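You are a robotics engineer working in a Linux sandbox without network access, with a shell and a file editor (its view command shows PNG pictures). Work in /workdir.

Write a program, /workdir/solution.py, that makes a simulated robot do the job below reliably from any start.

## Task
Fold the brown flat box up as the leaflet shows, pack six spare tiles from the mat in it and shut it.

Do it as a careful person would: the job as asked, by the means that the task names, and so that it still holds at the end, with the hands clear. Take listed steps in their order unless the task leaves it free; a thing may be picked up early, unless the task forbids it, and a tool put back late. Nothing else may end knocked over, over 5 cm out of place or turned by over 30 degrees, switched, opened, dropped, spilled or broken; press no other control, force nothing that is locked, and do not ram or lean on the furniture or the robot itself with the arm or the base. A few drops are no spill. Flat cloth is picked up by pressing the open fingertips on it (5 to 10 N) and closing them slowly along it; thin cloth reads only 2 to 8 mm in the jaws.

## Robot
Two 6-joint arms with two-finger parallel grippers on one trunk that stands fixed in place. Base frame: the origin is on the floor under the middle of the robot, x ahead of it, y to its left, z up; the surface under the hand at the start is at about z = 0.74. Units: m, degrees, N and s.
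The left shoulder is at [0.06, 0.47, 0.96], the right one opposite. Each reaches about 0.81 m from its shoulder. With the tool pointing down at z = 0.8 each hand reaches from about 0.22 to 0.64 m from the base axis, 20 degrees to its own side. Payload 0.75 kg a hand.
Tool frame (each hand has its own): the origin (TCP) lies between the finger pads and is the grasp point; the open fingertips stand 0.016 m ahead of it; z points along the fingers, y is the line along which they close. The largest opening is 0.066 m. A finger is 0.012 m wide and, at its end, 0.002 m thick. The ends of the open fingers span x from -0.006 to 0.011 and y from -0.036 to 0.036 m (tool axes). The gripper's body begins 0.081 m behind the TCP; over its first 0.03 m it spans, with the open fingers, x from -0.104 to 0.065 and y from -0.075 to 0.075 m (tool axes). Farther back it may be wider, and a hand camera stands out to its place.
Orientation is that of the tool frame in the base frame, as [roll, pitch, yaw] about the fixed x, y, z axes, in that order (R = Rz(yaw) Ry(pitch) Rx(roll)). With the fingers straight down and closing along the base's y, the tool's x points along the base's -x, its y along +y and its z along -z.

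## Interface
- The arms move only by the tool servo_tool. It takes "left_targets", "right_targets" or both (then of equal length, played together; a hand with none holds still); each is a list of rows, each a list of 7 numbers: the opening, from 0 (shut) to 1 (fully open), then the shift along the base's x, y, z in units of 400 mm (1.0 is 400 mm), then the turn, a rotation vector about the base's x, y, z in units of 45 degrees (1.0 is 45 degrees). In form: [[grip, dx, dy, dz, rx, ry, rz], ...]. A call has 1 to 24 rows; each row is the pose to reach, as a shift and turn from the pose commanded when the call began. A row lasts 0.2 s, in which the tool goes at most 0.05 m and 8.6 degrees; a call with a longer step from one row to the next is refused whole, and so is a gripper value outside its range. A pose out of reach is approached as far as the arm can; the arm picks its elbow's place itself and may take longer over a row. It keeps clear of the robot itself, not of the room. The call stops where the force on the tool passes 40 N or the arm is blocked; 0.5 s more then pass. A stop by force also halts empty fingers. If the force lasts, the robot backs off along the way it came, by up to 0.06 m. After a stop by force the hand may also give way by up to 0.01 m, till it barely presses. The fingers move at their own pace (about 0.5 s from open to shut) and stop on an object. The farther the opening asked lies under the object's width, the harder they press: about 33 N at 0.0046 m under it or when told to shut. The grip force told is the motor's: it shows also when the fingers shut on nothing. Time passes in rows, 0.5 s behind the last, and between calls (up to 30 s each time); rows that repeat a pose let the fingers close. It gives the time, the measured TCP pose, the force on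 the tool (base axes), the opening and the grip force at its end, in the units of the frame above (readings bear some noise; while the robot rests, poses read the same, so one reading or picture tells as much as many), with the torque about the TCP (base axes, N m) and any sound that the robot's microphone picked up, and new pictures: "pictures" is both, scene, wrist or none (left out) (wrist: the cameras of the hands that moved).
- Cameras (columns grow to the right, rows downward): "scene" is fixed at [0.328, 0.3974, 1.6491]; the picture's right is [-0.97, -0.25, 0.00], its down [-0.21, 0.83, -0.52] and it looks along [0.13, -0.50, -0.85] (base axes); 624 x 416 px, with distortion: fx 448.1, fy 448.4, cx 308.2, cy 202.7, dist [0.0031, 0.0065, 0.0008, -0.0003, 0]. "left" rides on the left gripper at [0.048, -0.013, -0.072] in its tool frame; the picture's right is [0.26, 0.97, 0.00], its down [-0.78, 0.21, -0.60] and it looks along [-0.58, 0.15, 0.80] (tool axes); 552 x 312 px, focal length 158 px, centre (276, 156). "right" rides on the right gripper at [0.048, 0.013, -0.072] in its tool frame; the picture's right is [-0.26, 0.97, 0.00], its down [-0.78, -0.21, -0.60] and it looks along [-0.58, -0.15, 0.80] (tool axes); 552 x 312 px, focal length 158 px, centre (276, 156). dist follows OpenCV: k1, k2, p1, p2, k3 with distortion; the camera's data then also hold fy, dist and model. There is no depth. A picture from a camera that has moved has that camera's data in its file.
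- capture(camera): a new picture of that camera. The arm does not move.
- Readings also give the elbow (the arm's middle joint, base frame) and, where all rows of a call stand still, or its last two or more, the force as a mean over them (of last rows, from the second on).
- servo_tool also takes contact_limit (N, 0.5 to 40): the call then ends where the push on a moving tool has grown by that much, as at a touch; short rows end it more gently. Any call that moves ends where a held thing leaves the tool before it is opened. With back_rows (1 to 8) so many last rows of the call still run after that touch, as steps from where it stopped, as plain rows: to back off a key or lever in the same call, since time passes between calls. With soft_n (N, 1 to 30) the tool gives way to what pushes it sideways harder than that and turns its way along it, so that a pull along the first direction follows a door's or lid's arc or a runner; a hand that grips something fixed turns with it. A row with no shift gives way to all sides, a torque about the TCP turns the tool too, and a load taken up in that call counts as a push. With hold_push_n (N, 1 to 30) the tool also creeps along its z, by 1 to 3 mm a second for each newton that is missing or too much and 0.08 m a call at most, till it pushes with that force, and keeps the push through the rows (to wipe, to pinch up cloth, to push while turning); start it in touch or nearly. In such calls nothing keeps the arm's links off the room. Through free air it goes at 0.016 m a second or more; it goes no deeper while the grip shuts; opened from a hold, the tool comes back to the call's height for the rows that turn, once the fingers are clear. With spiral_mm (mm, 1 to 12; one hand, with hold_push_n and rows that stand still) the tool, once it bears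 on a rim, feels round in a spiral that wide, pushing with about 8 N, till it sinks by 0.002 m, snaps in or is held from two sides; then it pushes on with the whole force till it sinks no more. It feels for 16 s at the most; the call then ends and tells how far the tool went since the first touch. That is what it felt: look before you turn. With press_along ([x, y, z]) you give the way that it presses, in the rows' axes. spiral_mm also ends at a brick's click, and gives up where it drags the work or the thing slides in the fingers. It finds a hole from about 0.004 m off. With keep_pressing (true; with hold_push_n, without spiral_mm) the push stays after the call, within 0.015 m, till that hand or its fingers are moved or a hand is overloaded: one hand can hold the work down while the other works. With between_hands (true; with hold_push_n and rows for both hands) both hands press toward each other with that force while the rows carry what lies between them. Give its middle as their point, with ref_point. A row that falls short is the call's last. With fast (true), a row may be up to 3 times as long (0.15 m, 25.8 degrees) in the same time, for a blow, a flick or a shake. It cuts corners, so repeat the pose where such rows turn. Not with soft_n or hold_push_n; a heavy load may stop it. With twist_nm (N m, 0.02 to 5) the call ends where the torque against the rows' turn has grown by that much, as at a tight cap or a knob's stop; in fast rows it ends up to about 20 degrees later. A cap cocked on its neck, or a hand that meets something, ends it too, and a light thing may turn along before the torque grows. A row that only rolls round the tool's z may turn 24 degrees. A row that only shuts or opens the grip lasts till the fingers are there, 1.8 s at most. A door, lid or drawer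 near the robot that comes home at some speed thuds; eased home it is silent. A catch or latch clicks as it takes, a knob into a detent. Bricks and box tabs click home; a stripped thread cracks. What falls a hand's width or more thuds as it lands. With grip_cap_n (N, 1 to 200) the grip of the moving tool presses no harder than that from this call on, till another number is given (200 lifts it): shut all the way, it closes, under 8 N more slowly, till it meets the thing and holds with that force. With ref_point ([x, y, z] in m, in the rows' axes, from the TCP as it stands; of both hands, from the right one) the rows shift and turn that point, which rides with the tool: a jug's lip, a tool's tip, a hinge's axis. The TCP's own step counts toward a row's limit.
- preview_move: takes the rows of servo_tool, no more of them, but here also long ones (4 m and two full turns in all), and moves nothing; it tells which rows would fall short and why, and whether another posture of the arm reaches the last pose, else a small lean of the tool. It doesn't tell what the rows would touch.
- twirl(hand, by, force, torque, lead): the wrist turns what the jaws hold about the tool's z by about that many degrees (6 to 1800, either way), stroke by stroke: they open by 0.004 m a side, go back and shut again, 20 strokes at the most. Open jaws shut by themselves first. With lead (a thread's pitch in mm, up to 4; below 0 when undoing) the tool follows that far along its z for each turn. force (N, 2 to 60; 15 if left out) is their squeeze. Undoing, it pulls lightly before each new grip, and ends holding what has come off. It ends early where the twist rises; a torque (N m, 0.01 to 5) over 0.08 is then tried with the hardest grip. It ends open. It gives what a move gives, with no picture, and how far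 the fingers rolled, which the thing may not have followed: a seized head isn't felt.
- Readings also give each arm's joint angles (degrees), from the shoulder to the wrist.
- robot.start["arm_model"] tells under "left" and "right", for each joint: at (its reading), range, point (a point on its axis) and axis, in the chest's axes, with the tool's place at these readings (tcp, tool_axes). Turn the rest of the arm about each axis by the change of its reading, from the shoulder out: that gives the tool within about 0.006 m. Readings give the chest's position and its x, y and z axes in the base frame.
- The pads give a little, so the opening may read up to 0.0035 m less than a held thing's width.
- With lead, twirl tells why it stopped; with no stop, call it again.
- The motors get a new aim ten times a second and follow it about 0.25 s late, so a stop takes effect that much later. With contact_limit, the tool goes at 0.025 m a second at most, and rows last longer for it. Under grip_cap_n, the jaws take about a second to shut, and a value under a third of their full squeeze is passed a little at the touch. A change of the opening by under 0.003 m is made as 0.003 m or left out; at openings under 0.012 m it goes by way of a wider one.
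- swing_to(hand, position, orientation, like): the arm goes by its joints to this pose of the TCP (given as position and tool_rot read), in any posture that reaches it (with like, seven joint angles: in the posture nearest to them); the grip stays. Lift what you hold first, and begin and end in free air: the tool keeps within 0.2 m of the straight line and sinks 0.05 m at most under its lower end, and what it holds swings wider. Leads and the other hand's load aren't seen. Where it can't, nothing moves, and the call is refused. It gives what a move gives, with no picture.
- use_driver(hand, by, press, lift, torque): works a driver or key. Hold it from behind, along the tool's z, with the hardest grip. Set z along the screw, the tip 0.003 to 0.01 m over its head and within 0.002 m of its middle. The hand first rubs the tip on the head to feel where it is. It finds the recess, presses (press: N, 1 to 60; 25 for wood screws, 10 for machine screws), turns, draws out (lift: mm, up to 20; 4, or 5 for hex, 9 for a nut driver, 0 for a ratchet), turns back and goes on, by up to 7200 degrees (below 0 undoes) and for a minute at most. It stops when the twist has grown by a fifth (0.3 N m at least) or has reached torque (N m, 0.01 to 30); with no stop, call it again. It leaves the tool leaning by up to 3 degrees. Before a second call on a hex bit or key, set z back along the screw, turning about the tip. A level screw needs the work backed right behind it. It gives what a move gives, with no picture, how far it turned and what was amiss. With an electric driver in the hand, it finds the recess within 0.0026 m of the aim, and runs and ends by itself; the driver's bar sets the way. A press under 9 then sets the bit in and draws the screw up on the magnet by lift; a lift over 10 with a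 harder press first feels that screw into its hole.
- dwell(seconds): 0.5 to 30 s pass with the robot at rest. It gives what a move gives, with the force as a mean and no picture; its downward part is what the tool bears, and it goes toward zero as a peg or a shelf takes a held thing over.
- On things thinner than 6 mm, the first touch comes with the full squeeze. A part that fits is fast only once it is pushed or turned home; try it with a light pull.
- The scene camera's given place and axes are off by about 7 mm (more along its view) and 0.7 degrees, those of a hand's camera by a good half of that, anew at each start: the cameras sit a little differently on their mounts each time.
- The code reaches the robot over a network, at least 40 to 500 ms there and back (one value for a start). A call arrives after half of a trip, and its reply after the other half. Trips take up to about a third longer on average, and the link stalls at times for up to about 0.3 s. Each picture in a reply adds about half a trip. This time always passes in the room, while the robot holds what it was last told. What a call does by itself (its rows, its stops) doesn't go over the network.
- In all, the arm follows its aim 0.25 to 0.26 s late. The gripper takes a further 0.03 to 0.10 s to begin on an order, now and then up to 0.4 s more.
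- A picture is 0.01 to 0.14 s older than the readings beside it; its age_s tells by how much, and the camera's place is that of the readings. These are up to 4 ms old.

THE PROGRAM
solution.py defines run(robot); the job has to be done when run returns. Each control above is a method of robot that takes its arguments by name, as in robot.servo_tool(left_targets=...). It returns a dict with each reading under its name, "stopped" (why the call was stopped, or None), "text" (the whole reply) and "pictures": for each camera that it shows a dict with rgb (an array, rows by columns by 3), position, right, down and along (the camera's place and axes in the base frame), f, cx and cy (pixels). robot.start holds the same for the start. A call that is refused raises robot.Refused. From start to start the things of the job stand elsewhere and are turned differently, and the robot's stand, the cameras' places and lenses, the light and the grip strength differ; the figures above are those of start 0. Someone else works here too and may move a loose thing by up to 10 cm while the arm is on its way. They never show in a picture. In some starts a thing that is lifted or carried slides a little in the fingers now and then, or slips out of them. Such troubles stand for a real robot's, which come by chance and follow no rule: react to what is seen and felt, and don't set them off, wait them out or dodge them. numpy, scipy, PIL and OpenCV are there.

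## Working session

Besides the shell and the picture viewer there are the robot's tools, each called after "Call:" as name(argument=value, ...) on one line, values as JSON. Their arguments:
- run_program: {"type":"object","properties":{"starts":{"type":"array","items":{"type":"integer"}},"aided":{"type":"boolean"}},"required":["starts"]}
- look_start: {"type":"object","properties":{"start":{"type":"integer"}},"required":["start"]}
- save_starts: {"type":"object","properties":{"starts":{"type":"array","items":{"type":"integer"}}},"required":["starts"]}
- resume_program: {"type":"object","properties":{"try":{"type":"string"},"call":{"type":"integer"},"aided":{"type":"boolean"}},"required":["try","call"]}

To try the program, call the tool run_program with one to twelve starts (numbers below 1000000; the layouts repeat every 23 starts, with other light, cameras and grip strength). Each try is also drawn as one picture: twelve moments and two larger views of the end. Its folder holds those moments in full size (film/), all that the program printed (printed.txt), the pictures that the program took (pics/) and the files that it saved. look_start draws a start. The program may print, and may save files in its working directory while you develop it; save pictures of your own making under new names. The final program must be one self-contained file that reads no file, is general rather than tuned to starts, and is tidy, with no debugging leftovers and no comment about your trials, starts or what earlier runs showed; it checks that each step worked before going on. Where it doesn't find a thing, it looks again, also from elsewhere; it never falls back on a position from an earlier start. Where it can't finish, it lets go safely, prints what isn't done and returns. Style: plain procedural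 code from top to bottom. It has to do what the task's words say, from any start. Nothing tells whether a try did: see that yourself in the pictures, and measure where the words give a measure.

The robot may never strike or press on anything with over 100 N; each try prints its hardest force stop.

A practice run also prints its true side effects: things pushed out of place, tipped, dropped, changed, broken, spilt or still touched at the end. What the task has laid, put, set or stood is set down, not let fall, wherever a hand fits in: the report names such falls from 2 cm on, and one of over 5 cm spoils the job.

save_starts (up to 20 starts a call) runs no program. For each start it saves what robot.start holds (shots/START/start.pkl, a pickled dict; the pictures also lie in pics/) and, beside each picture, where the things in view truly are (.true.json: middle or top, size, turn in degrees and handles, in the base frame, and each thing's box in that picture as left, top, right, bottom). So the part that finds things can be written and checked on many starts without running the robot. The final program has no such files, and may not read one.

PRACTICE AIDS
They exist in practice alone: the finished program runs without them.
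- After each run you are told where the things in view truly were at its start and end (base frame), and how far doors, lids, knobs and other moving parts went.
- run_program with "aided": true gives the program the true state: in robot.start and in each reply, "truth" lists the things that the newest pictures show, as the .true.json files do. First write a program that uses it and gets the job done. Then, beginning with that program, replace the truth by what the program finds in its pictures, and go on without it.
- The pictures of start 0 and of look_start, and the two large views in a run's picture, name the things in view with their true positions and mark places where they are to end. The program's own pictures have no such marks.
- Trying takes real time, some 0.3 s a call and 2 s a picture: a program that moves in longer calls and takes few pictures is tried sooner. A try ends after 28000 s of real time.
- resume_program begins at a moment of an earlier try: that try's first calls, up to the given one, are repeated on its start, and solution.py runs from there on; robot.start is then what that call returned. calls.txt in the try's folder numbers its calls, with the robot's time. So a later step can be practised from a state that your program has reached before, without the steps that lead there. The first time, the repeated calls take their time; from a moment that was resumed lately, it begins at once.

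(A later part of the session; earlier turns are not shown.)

View /workdir/runs/103_start242/film.png

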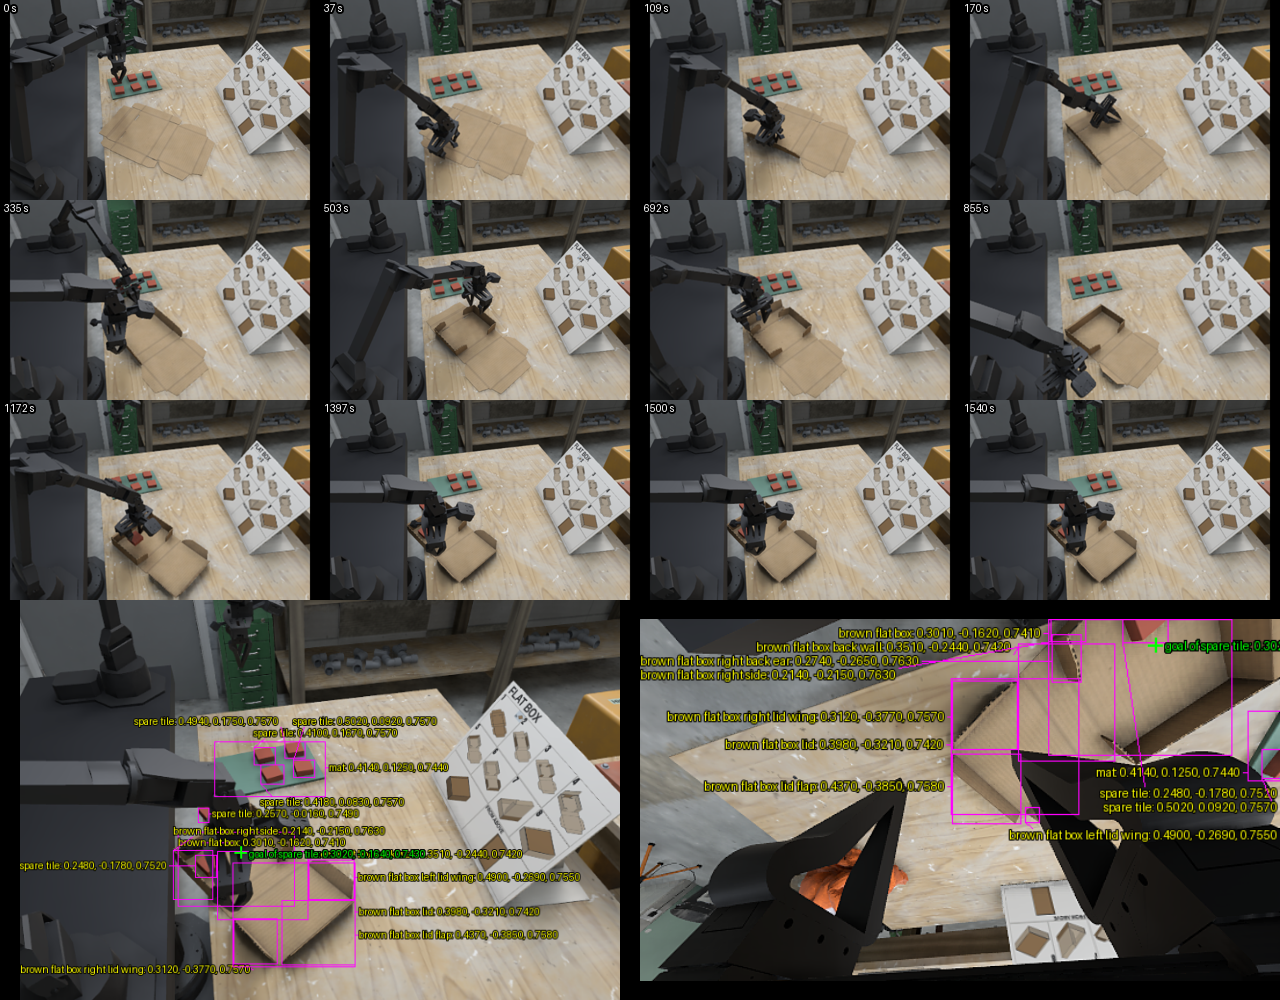

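View /tmp/a.png

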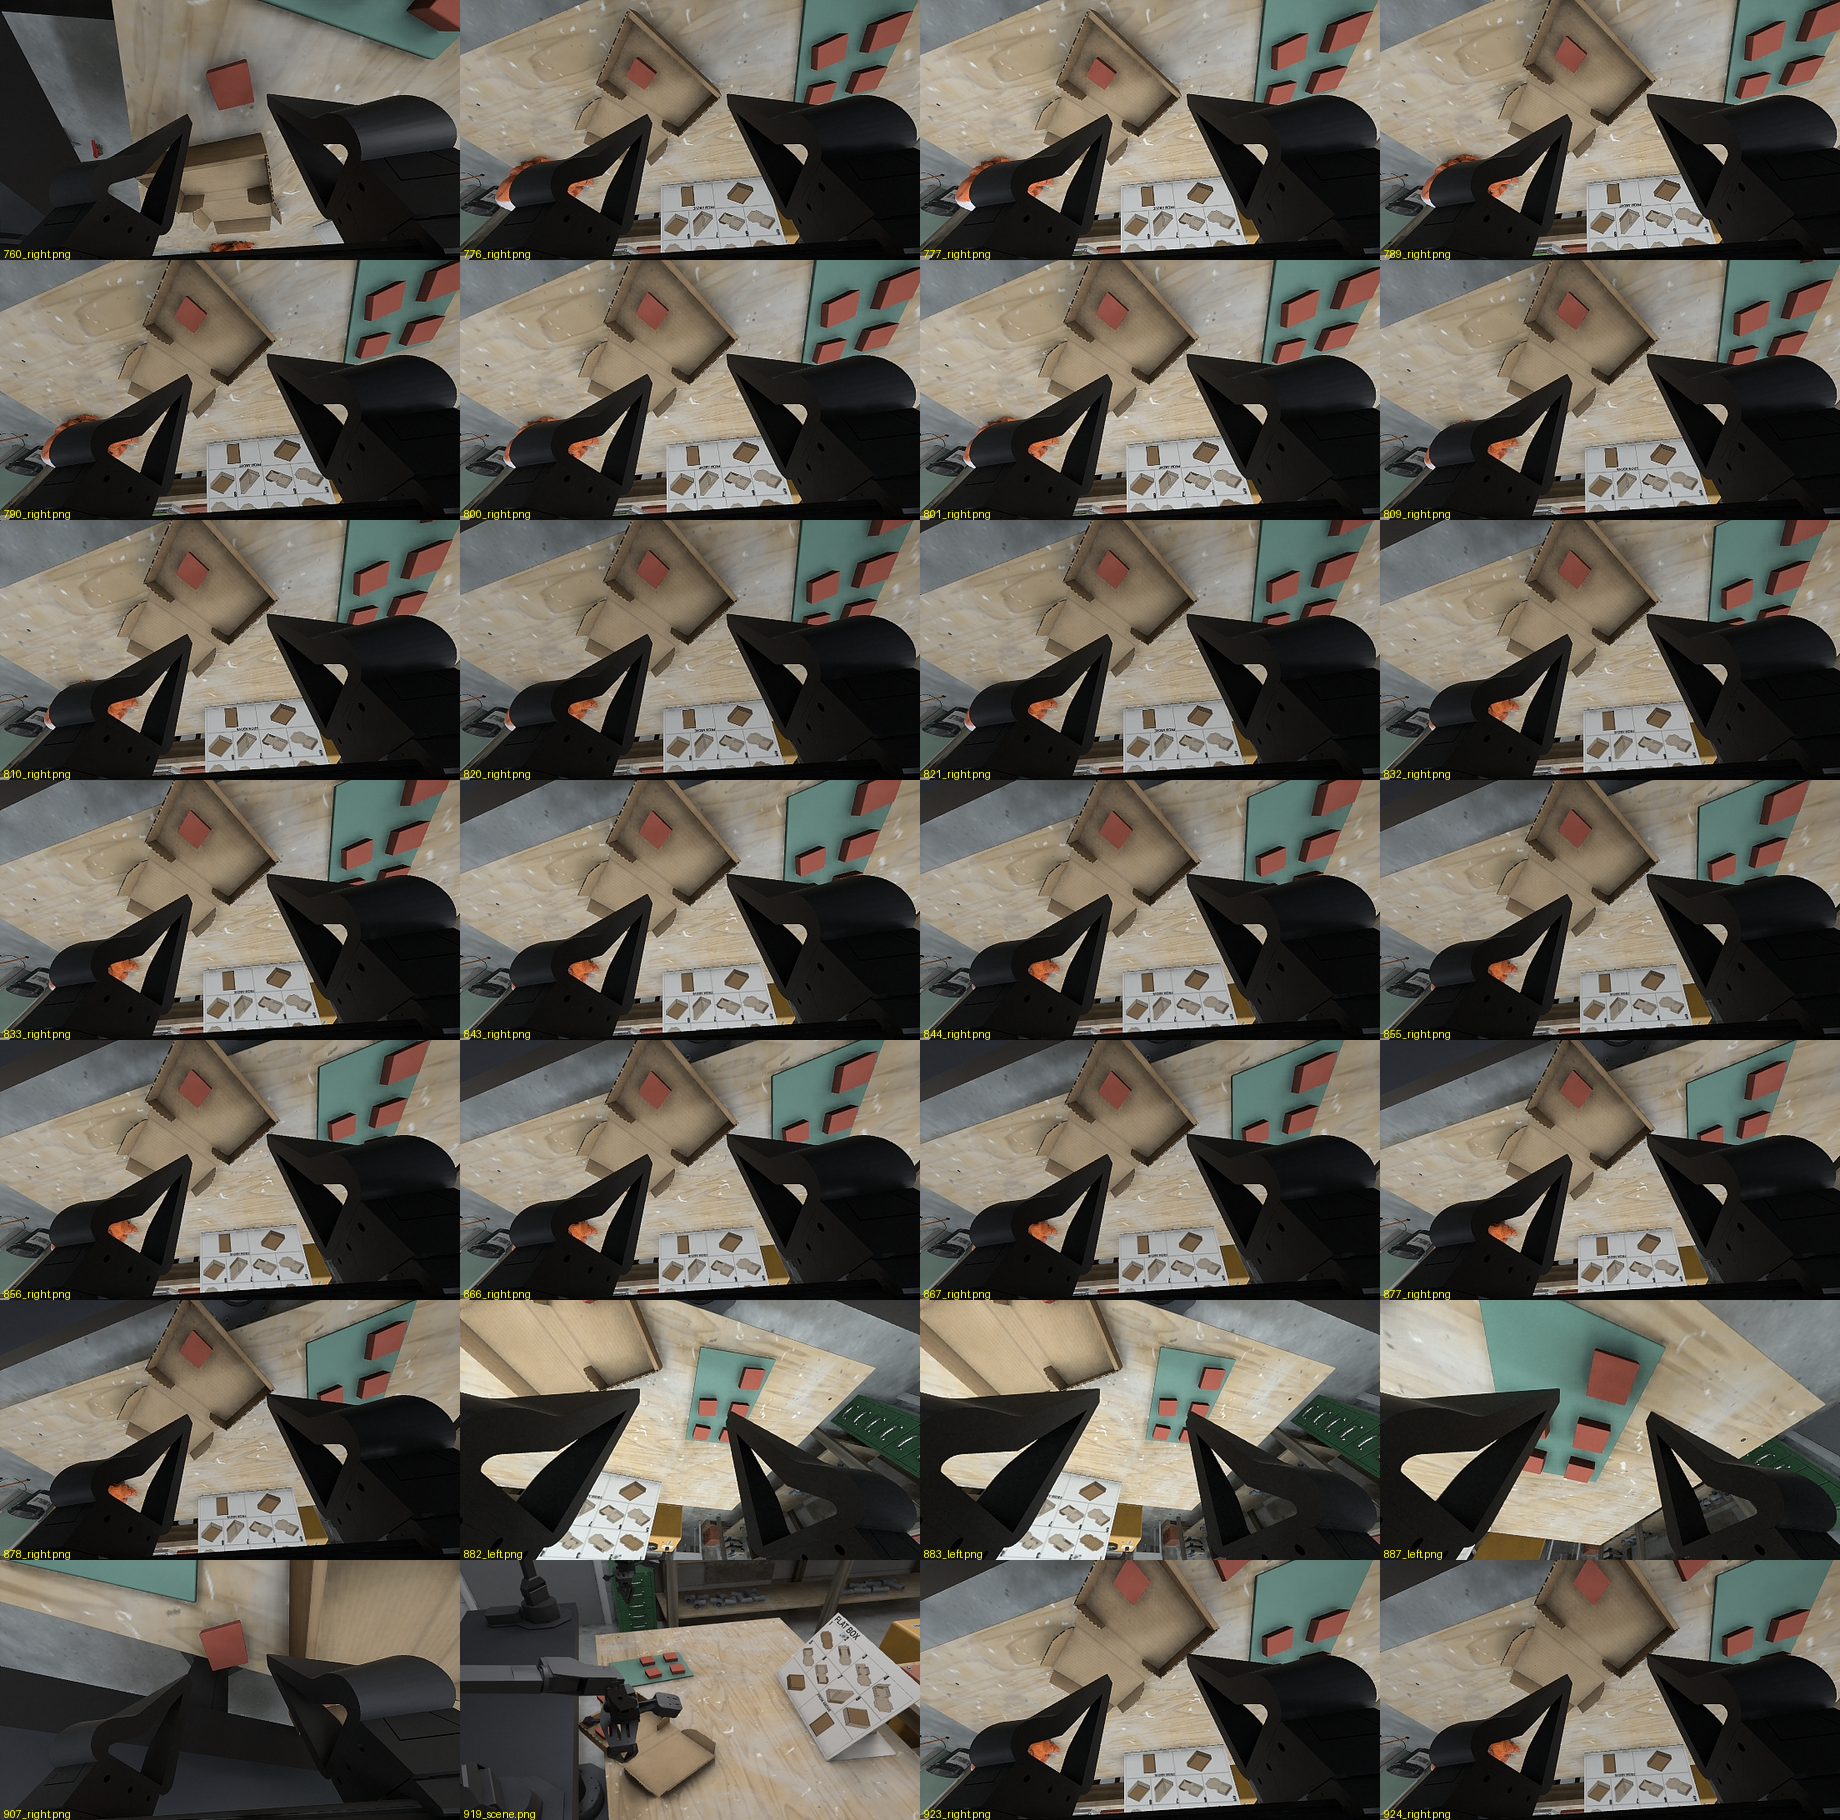

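```bash
cd /workdir && ls src && wc -l src/* && cat src/d_tiles.py
```

```text
a_vis.py
b_rig.py
c_job.py
d_tiles.py
dev.py
e_lid.py
f_run.py
   279 src/a_vis.py
   574 src/b_rig.py
   621 src/c_job.py
   263 src/d_tiles.py
   110 src/dev.py
   212 src/e_lid.py
   108 src/f_run.py
  2167 total


# ---------------------------------------------------------------- tiles
TILE = (45.0, 18.0)
MAT_TOP = 8.0
# A tile that stands on edge or leans looks about this narrow from above, and is gripped as if it lay this high.
NARROW, UPSET = 25.0, 19.0
# Places in the box: x, y, and whether the fingers close along the box's x there.
SLOTS = [(54, 40, 1), (-54, 40, 1), (0, 42, 0), (56, -18, 0), (0, -18, 0), (-56, -18, 0)]
LOOKOUTS = [('left', 320, 10), ('left', 370, 260), ('left', 500, 190), ('left', 400, 40), ('left', 290, 180), ('right', 400, -120), ('right', 520, -260), ('right', 290, -240)]


def tile_kernel(width, yaw, step):
    """A filter for a red rectangle with nothing red around it."""
    axis = np.arange(-int(40 / step), int(40 / step) + 1) * step
    X, Y = np.meshgrid(axis, axis, indexing='ij')
    c, s = np.cos(np.radians(yaw)), np.sin(np.radians(yaw))
    out = np.maximum(np.abs(c * X + s * Y) - width / 2, np.abs(c * Y - s * X) - TILE[0] / 2)
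    inside, ring = np.clip(-out / 2, 0, 1) * (0.3 + np.exp(out / 5)), np.clip(out / 2, 0, 1) * np.clip((6 - out) / 2, 0, 1)
    return (inside / inside.sum() - 0.6 * ring / ring.sum()).astype(np.float32)


def find_tiles(rig, camera, picture, middle, reach, step=1.5):
    """The tiles in a square of the table, as (x, y, yaw, height of what they lie on or UPSET)."""
    image, eye, found = redness(picture), camera_pose(rig, camera)[:3, 3], []
    xs, ys = (c + np.arange(-reach - 40, reach + 40, step) for c in middle[:2])
    for level in (MAT_TOP, THICK / 2):
        top, foot = (from_above(rig, camera, picture, image, xs, ys, level + z) for z in (TILE[1], 0))
        red = [np.where(v[..., 1] > 0.5, np.clip((v[..., 0] - 0.08) / 0.2, 0, 1), 0.4) for v in (top, foot)]
        solid = np.minimum(*red).astype(np.float32)
        green = cv2.blur((foot[..., 0] * foot[..., 1] < -0.13).astype(np.float32), (int(80 / step),) * 2)
        yaws = np.arange(0, 90, 5.0)
        flat = np.array([cv2.filter2D(solid, -1, tile_kernel(TILE[0], yaw, step)) for yaw in yaws])
        upset = np.array([0.9 * cv2.filter2D(solid, -1, tile_kernel(NARROW, 2 * yaw, step)) for yaw in yaws])
        best = cv2.GaussianBlur(np.maximum(flat, upset).max(0), (0, 0), 0.7)
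        while best.max() > 0.5:
            i, j = np.unravel_index(best.argmax(), best.shape)
            best[np.hypot(*np.meshgrid(xs - xs[i], ys - ys[j], indexing='ij')) < 41] = 0
            lies_flat = flat[:, i, j].max() > upset[:, i, j].max()
            scores, share, height = (flat, 4, level) if lies_flat else (upset, 2, UPSET)
            yaw = np.degrees(np.angle(np.exp(20 * scores[:, i, j] + 4j * np.radians(yaws)).sum())) / share
            if (green[i, j] > 0.12) == (level == MAT_TOP) and all(apart((xs[i], ys[j]), tile) > 30 for tile in found):
                nearer = (height == UPSET) * (eye[:2] - (xs[i], ys[j])) * 13 / (eye[2] - TABLE - 32)
                found.append(np.array([*(xs[i], ys[j]) + nearer, yaw, height]))
                DEBUG.append((round(float(flat[:, i, j].max()), 2), round(float(upset[:, i, j].max()), 2)))  #dev
    return found


def tile_frame(tile, quarter=0):
    return frame([tile[0], tile[1], TABLE + tile[3]], turn([0, 0, tile[2] + 90 * quarter]))


def slot_place(rig, slot):
    return np.array([*apply(box_pose(rig), [*slot[:2], 0])[:2], rig.state[SLOT['box'][5]], THICK])


def squarely_near(tile, spot, within):
    return apart(tile, spot) < within and abs((tile[2] - spot[2] + 45) % 90 - 45) < 15 and tile[3] != UPSET


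def in_slot(rig, tile, slot):
    """Whether a tile lies flat and square in this place, or is near a place that was filled before."""
    spot = slot_place(rig, slot)
    return apart(tile, spot) < 22 if slot in rig.packed else squarely_near(tile, spot, 12)


def loose(rig, tile):
    return not any(in_slot(rig, tile, slot) for slot in rig.packed)


def misses(rig, tile):
    """How often a hand has reached in vain for a tile at this spot."""
    return sum(apart(tile, spot) < 25 for spot in rig.missed)


def loose_tiles(rig, hand, spot, reach):
    """Looks around a spot with the hand's camera. Returns the tiles that are not packed, the nearest first."""
    found = find_tiles(rig, hand, look(rig, hand), spot, reach, 1 if reach < 150 else 2)
    rig.tiles = [tile for tile in found if tile[0] < LEAFLET_X and tile[1] > -480]
    return sorted((tile for tile in rig.tiles if loose(rig, tile)), key=lambda tile: apart(tile, spot))


def look_out(rig, hand, x, y):
    park(rig, HANDS[hand == 'left'])
    travel(rig, hand, frame([x, y, 1000], DOWN), FULL_GAP)


def search_tile(rig):
    """Looks over the table from one place after another for a tile outside the box."""
    for hand, x, y in LOOKOUTS:
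        look_out(rig, hand, x, y)
        for tile in loose_tiles(rig, hand, rig.ferry, 440):
            if not inside(rig, tile) and misses(rig, tile) < 2:
                return tile
    raise Unfinished('only %d tiles are in the box, and no other is in sight' % len(rig.packed))


def ferry_spot(rig):
    """A bare spot of the table in front of the box that both hands reach."""
    look_out(rig, *LOOKOUTS[0])
    picture, xs, ys = look(rig, 'left'), np.arange(240, 480, 4.0), np.arange(-200, 100, 4.0)
    top = from_above(rig, 'left', picture, redness(picture), xs, ys, 0)
    bare = (np.abs(top[..., 0] * top[..., 1]) < 0.15).astype(np.uint8)
    room = 4 * np.minimum(cv2.distanceTransform(bare, cv2.DIST_L2, 5), 99)
    X, Y = np.meshgrid(xs, ys, indexing='ij')
    ahead = -74 - apply(np.linalg.inv(box_pose(rig)), np.dstack([X, Y, X]))[..., 1]
    best = np.argmax(np.minimum(np.minimum(room, ahead - 15), 55) - 0.1 * np.hypot(X - 360, Y + 40))
    return np.array([X.flat[best], Y.flat[best], rig.state[SLOT['box'][5]], 0])


def finger_room(rig, tile, quarter):
    """How far from other tiles and from the box's walls the fingers stay beside a tile, up to what is plenty."""
    tips = apply(tile_frame(tile, quarter), [(x, y, 0) for x in (-7, 7) for y in (-26, 26)])
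    rooms = [np.abs(apply(np.linalg.inv(tile_frame(other)), tips)[:, :2]).max(1).min() - TILE[0] / 2
             for other in rig.tiles if apart(other, tile) > 30]
    walls = np.abs((np.abs(apply(np.linalg.inv(box_pose(rig)), tips)[:, :2]) - (101, 71)).max(1)).min() - 15
    return min(14, walls, *rooms)


def in_box(rig, tile):
    return apply(np.linalg.inv(box_pose(rig)), [*tile[:2], TABLE])[:2]


def inside(rig, tile):
    return (np.abs(in_box(rig, tile)) < (101, 70)).all()


def off_walls(rig, tile):
    """The spot nearest to a tile at which a finger clears the front wall and the sides."""
    x, y = in_box(rig, tile)
    if inside(rig, tile):
        x, y = np.clip(x, -85, 85), max(y, -49)
    elif abs(x) < 101 and y < 0:
        y = min(y, -90)
    elif abs(y) < 74:
        x = np.sign(x) * max(abs(x), 118)
    return np.r_[apply(box_pose(rig), [x, y, 0])[:2], tile[2:]]


def tile_grip(spot, quarter, pitch, z):
    return moved(tile_frame(spot, quarter) @ tool_pose([0, 0, 6], turn([0, pitch, 0]) @ [0, 0, -1], [0, 1, 0]), [0, 0, z])


def plan_carry(rig, hand, tile, goal, quarters):
    """The hand's poses on the tile and at the goal. An upset tile is taken by its length and tipped over on the bare spot."""
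    rooms, tip = {a: finger_room(rig, tile, a) for a in range(4)}, 0
    if tile[3] == UPSET:
        tile, goal = off_walls(rig, tile), np.r_[rig.ferry[:3], UPSET]
        rooms, quarters, tip = {0: 9, 2: 9}, range(4), -34
    for pitch in (0, 14, -14, 28, -28):
        plans = [(tile_grip(tile, a, pitch, 0), tile_grip(goal, b, pitch + tip, 0)) for a in rooms for b in quarters if rooms[a] > max(rooms.values()) - 4]
        path = lambda plan: [moved(T, [0, 0, 60]) for T in plan]
        plan = easiest(rig, hand, [plan for plan in plans if np.linalg.norm(difference(*plan)[3:]) < 150], path)
        if strain(rig.arms[hand], path(plan)) < 0.6:
            break
    return *plan, np.clip(52 + max(rooms.values()), 54, FULL_GAP)


def carry_tile(rig, hand, tile, goal, quarters):
    """Takes a tile and sets it down at goal, turned by one of these quarter turns. Returns whether it got there."""
    arm, above = rig.arms[hand], lambda T, z: moved(T, [0, 0, z])
    pick, lay, gap = plan_carry(rig, hand, tile, goal, quarters)
    rig.missed.append(tile)
    for _ in range(4):
        travel(rig, hand, above(pick, 60), FULL_GAP)
        seen = next(iter(loose_tiles(rig, hand, tile, 130)), None)
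        if inside(rig, tile) and (seen is None or apart(seen, tile) > 25):
            break
        if seen is None:
            return False
        period = 180 if seen[3] == UPSET else 90
        seen[2] = tile[2] + (seen[2] - tile[2] + period / 2) % period - period / 2
        tile, before = seen, pick
        pick, lay, gap = plan_carry(rig, hand, tile, goal, quarters)
        if np.linalg.norm(difference(pick, before)) < 25:
            break
    place(rig, hand, above(pick, 25), gap)
    go(rig, hand, pick, pace=(8, 4))
    if fingertip(rig, hand)[2] < apply(pick, TIP)[2] + 8:
        go(rig, hand, aimed_pose(rig, hand), 0, rest=4, grip_cap_n=25)
    note(rig, hand, 'gripped'); print('   tile', tile)  #dev
    held = abs(arm.gap - TILE[0]) < 5
    if held:
        rig.missed.pop()
        rig.carrying, height = True, 55 if hand == 'right' else 36
        SABOTAGE(rig, hand, pick, lay)  #dev
        glide(rig, {hand: [(above(T, height), 0) for T in (pick, lay)]}, pace=(15, 6))
        place(rig, hand, above(lay, 24))
        rig.carrying = False
        go(rig, hand, above(lay, -2), pace=(7, 4), rest=1)
        note(rig, hand, 'lowered')  #dev
    go(rig, hand, aimed_pose(rig, hand), TILE[0] + 7, rest=3)
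    go(rig, hand, above(aimed_pose(rig, hand), 70), pace=(10, 4))
    return held and tile[3] != UPSET


def drag_tile(rig, tile, goal):
    """Presses the shut fingertips on a tile that lies flat in the box and slides it to goal."""
    pose = lambda spot, z, yaw: tool_pose([*spot[:2], TABLE + THICK + TILE[1] + z], [0, 0, -1], turn([0, 0, yaw]) @ [0, 1, 0])
    yaw = easiest(rig, 'right', goal[2] + np.arange(0, 360, 90), lambda yaw: [pose(tile, 0, yaw)])
    travel(rig, 'right', pose(tile, 50, yaw), 0)
    place(rig, 'right', pose(tile, 6, yaw))
    for spot in (tile, goal):
        go(rig, 'right', pose(spot, 0, yaw), pace=(4, 4), push={'right': ([0, 0, -6], TIP)}, rest=1)
    note(rig, 'right', 'slid')  #dev
    go(rig, 'right', pose(goal, 50, yaw), pace=(8, 4))


def clears_lid(rig, tile):
    """Whether a tile in the box leaves room for the lid's wings and flap and for the back wall."""
    corners = apply(np.linalg.inv(box_pose(rig)) @ tile_frame(tile), TILE[0] / 2 * np.array([(1, 1, 0), (1, -1, 0), (-1, 1, 0), (-1, -1, 0)]))
    return (np.abs(corners[:, :2] - (0, 10)) < (90, 66)).all()


def check_tiles(rig):
    """Looks into the box from above and notes which of its places hold a tile. Returns the tiles that lie elsewhere in it."""
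    x, y = box_pose(rig)[:2, 3]
    park(rig, 'left')
    travel(rig, 'right', frame([x - 12, y + 38, 965], DOWN), FULL_GAP)
    inspect(rig, 'right')
    rig.tiles = find_tiles(rig, 'right', look(rig, 'right'), (x, y), 110, 1)
    stowed = [tile for tile in rig.tiles if clears_lid(rig, tile)]
    rig.packed = [slot for slot in SLOTS if any(in_slot(rig, tile, slot) for tile in stowed)]
    tilenote(rig)  #dev
    return [tile for tile in rig.tiles if inside(rig, tile) and loose(rig, tile)]


def next_move(rig, strays):
    """A tile that lies astray in the box, or None if there is none, and the place to fill next. Upset tiles come first."""
    def cost(move):
        tile, spot = move[0], slot_place(rig, move[1])
        in_the_way = sum(apart(other, spot) < 46 for other in strays if other is not tile)
        return apart(tile, spot) + 200 * in_the_way - 900 * (tile[3] == UPSET)

    empty = [slot for slot in SLOTS if slot not in rig.packed]
    return min(((tile, slot) for tile in strays for slot in empty), key=cost, default=(None, empty[0]))


def pack_tiles(rig):
    """The left hand brings each tile from the mat to where the right hand reaches it; the right hand lays it in the box."""
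    move_box(rig, (390, -215, 214))
    rig.missed = []
    for _ in range(20):
        strays = check_tiles(rig)
        if len(rig.packed) == len(SLOTS):
            return
        tile, slot = next_move(rig, strays)
        goal = slot_place(rig, slot)
        if strays and (squarely_near(tile, goal, 35) or tile[3] != UPSET and misses(rig, tile)):
            drag_tile(rig, tile, goal)
            rig.missed = [spot for spot in rig.missed if not inside(rig, spot)]
            continue
        rig.ferry = ferry_spot(rig)
        if not strays:
            tile = search_tile(rig)
        if apart(tile, rig.arms['right'].points[1]) > 570:
            park(rig, 'right')
            if not carry_tile(rig, 'left', tile, rig.ferry, (1, 3)):
                continue
            tile = rig.ferry
        park(rig, 'left')
        carry_tile(rig, 'right', tile, goal, (slot[2], slot[2] + 2))
    raise Unfinished('only %d tiles are in the box' % len(rig.packed))
```

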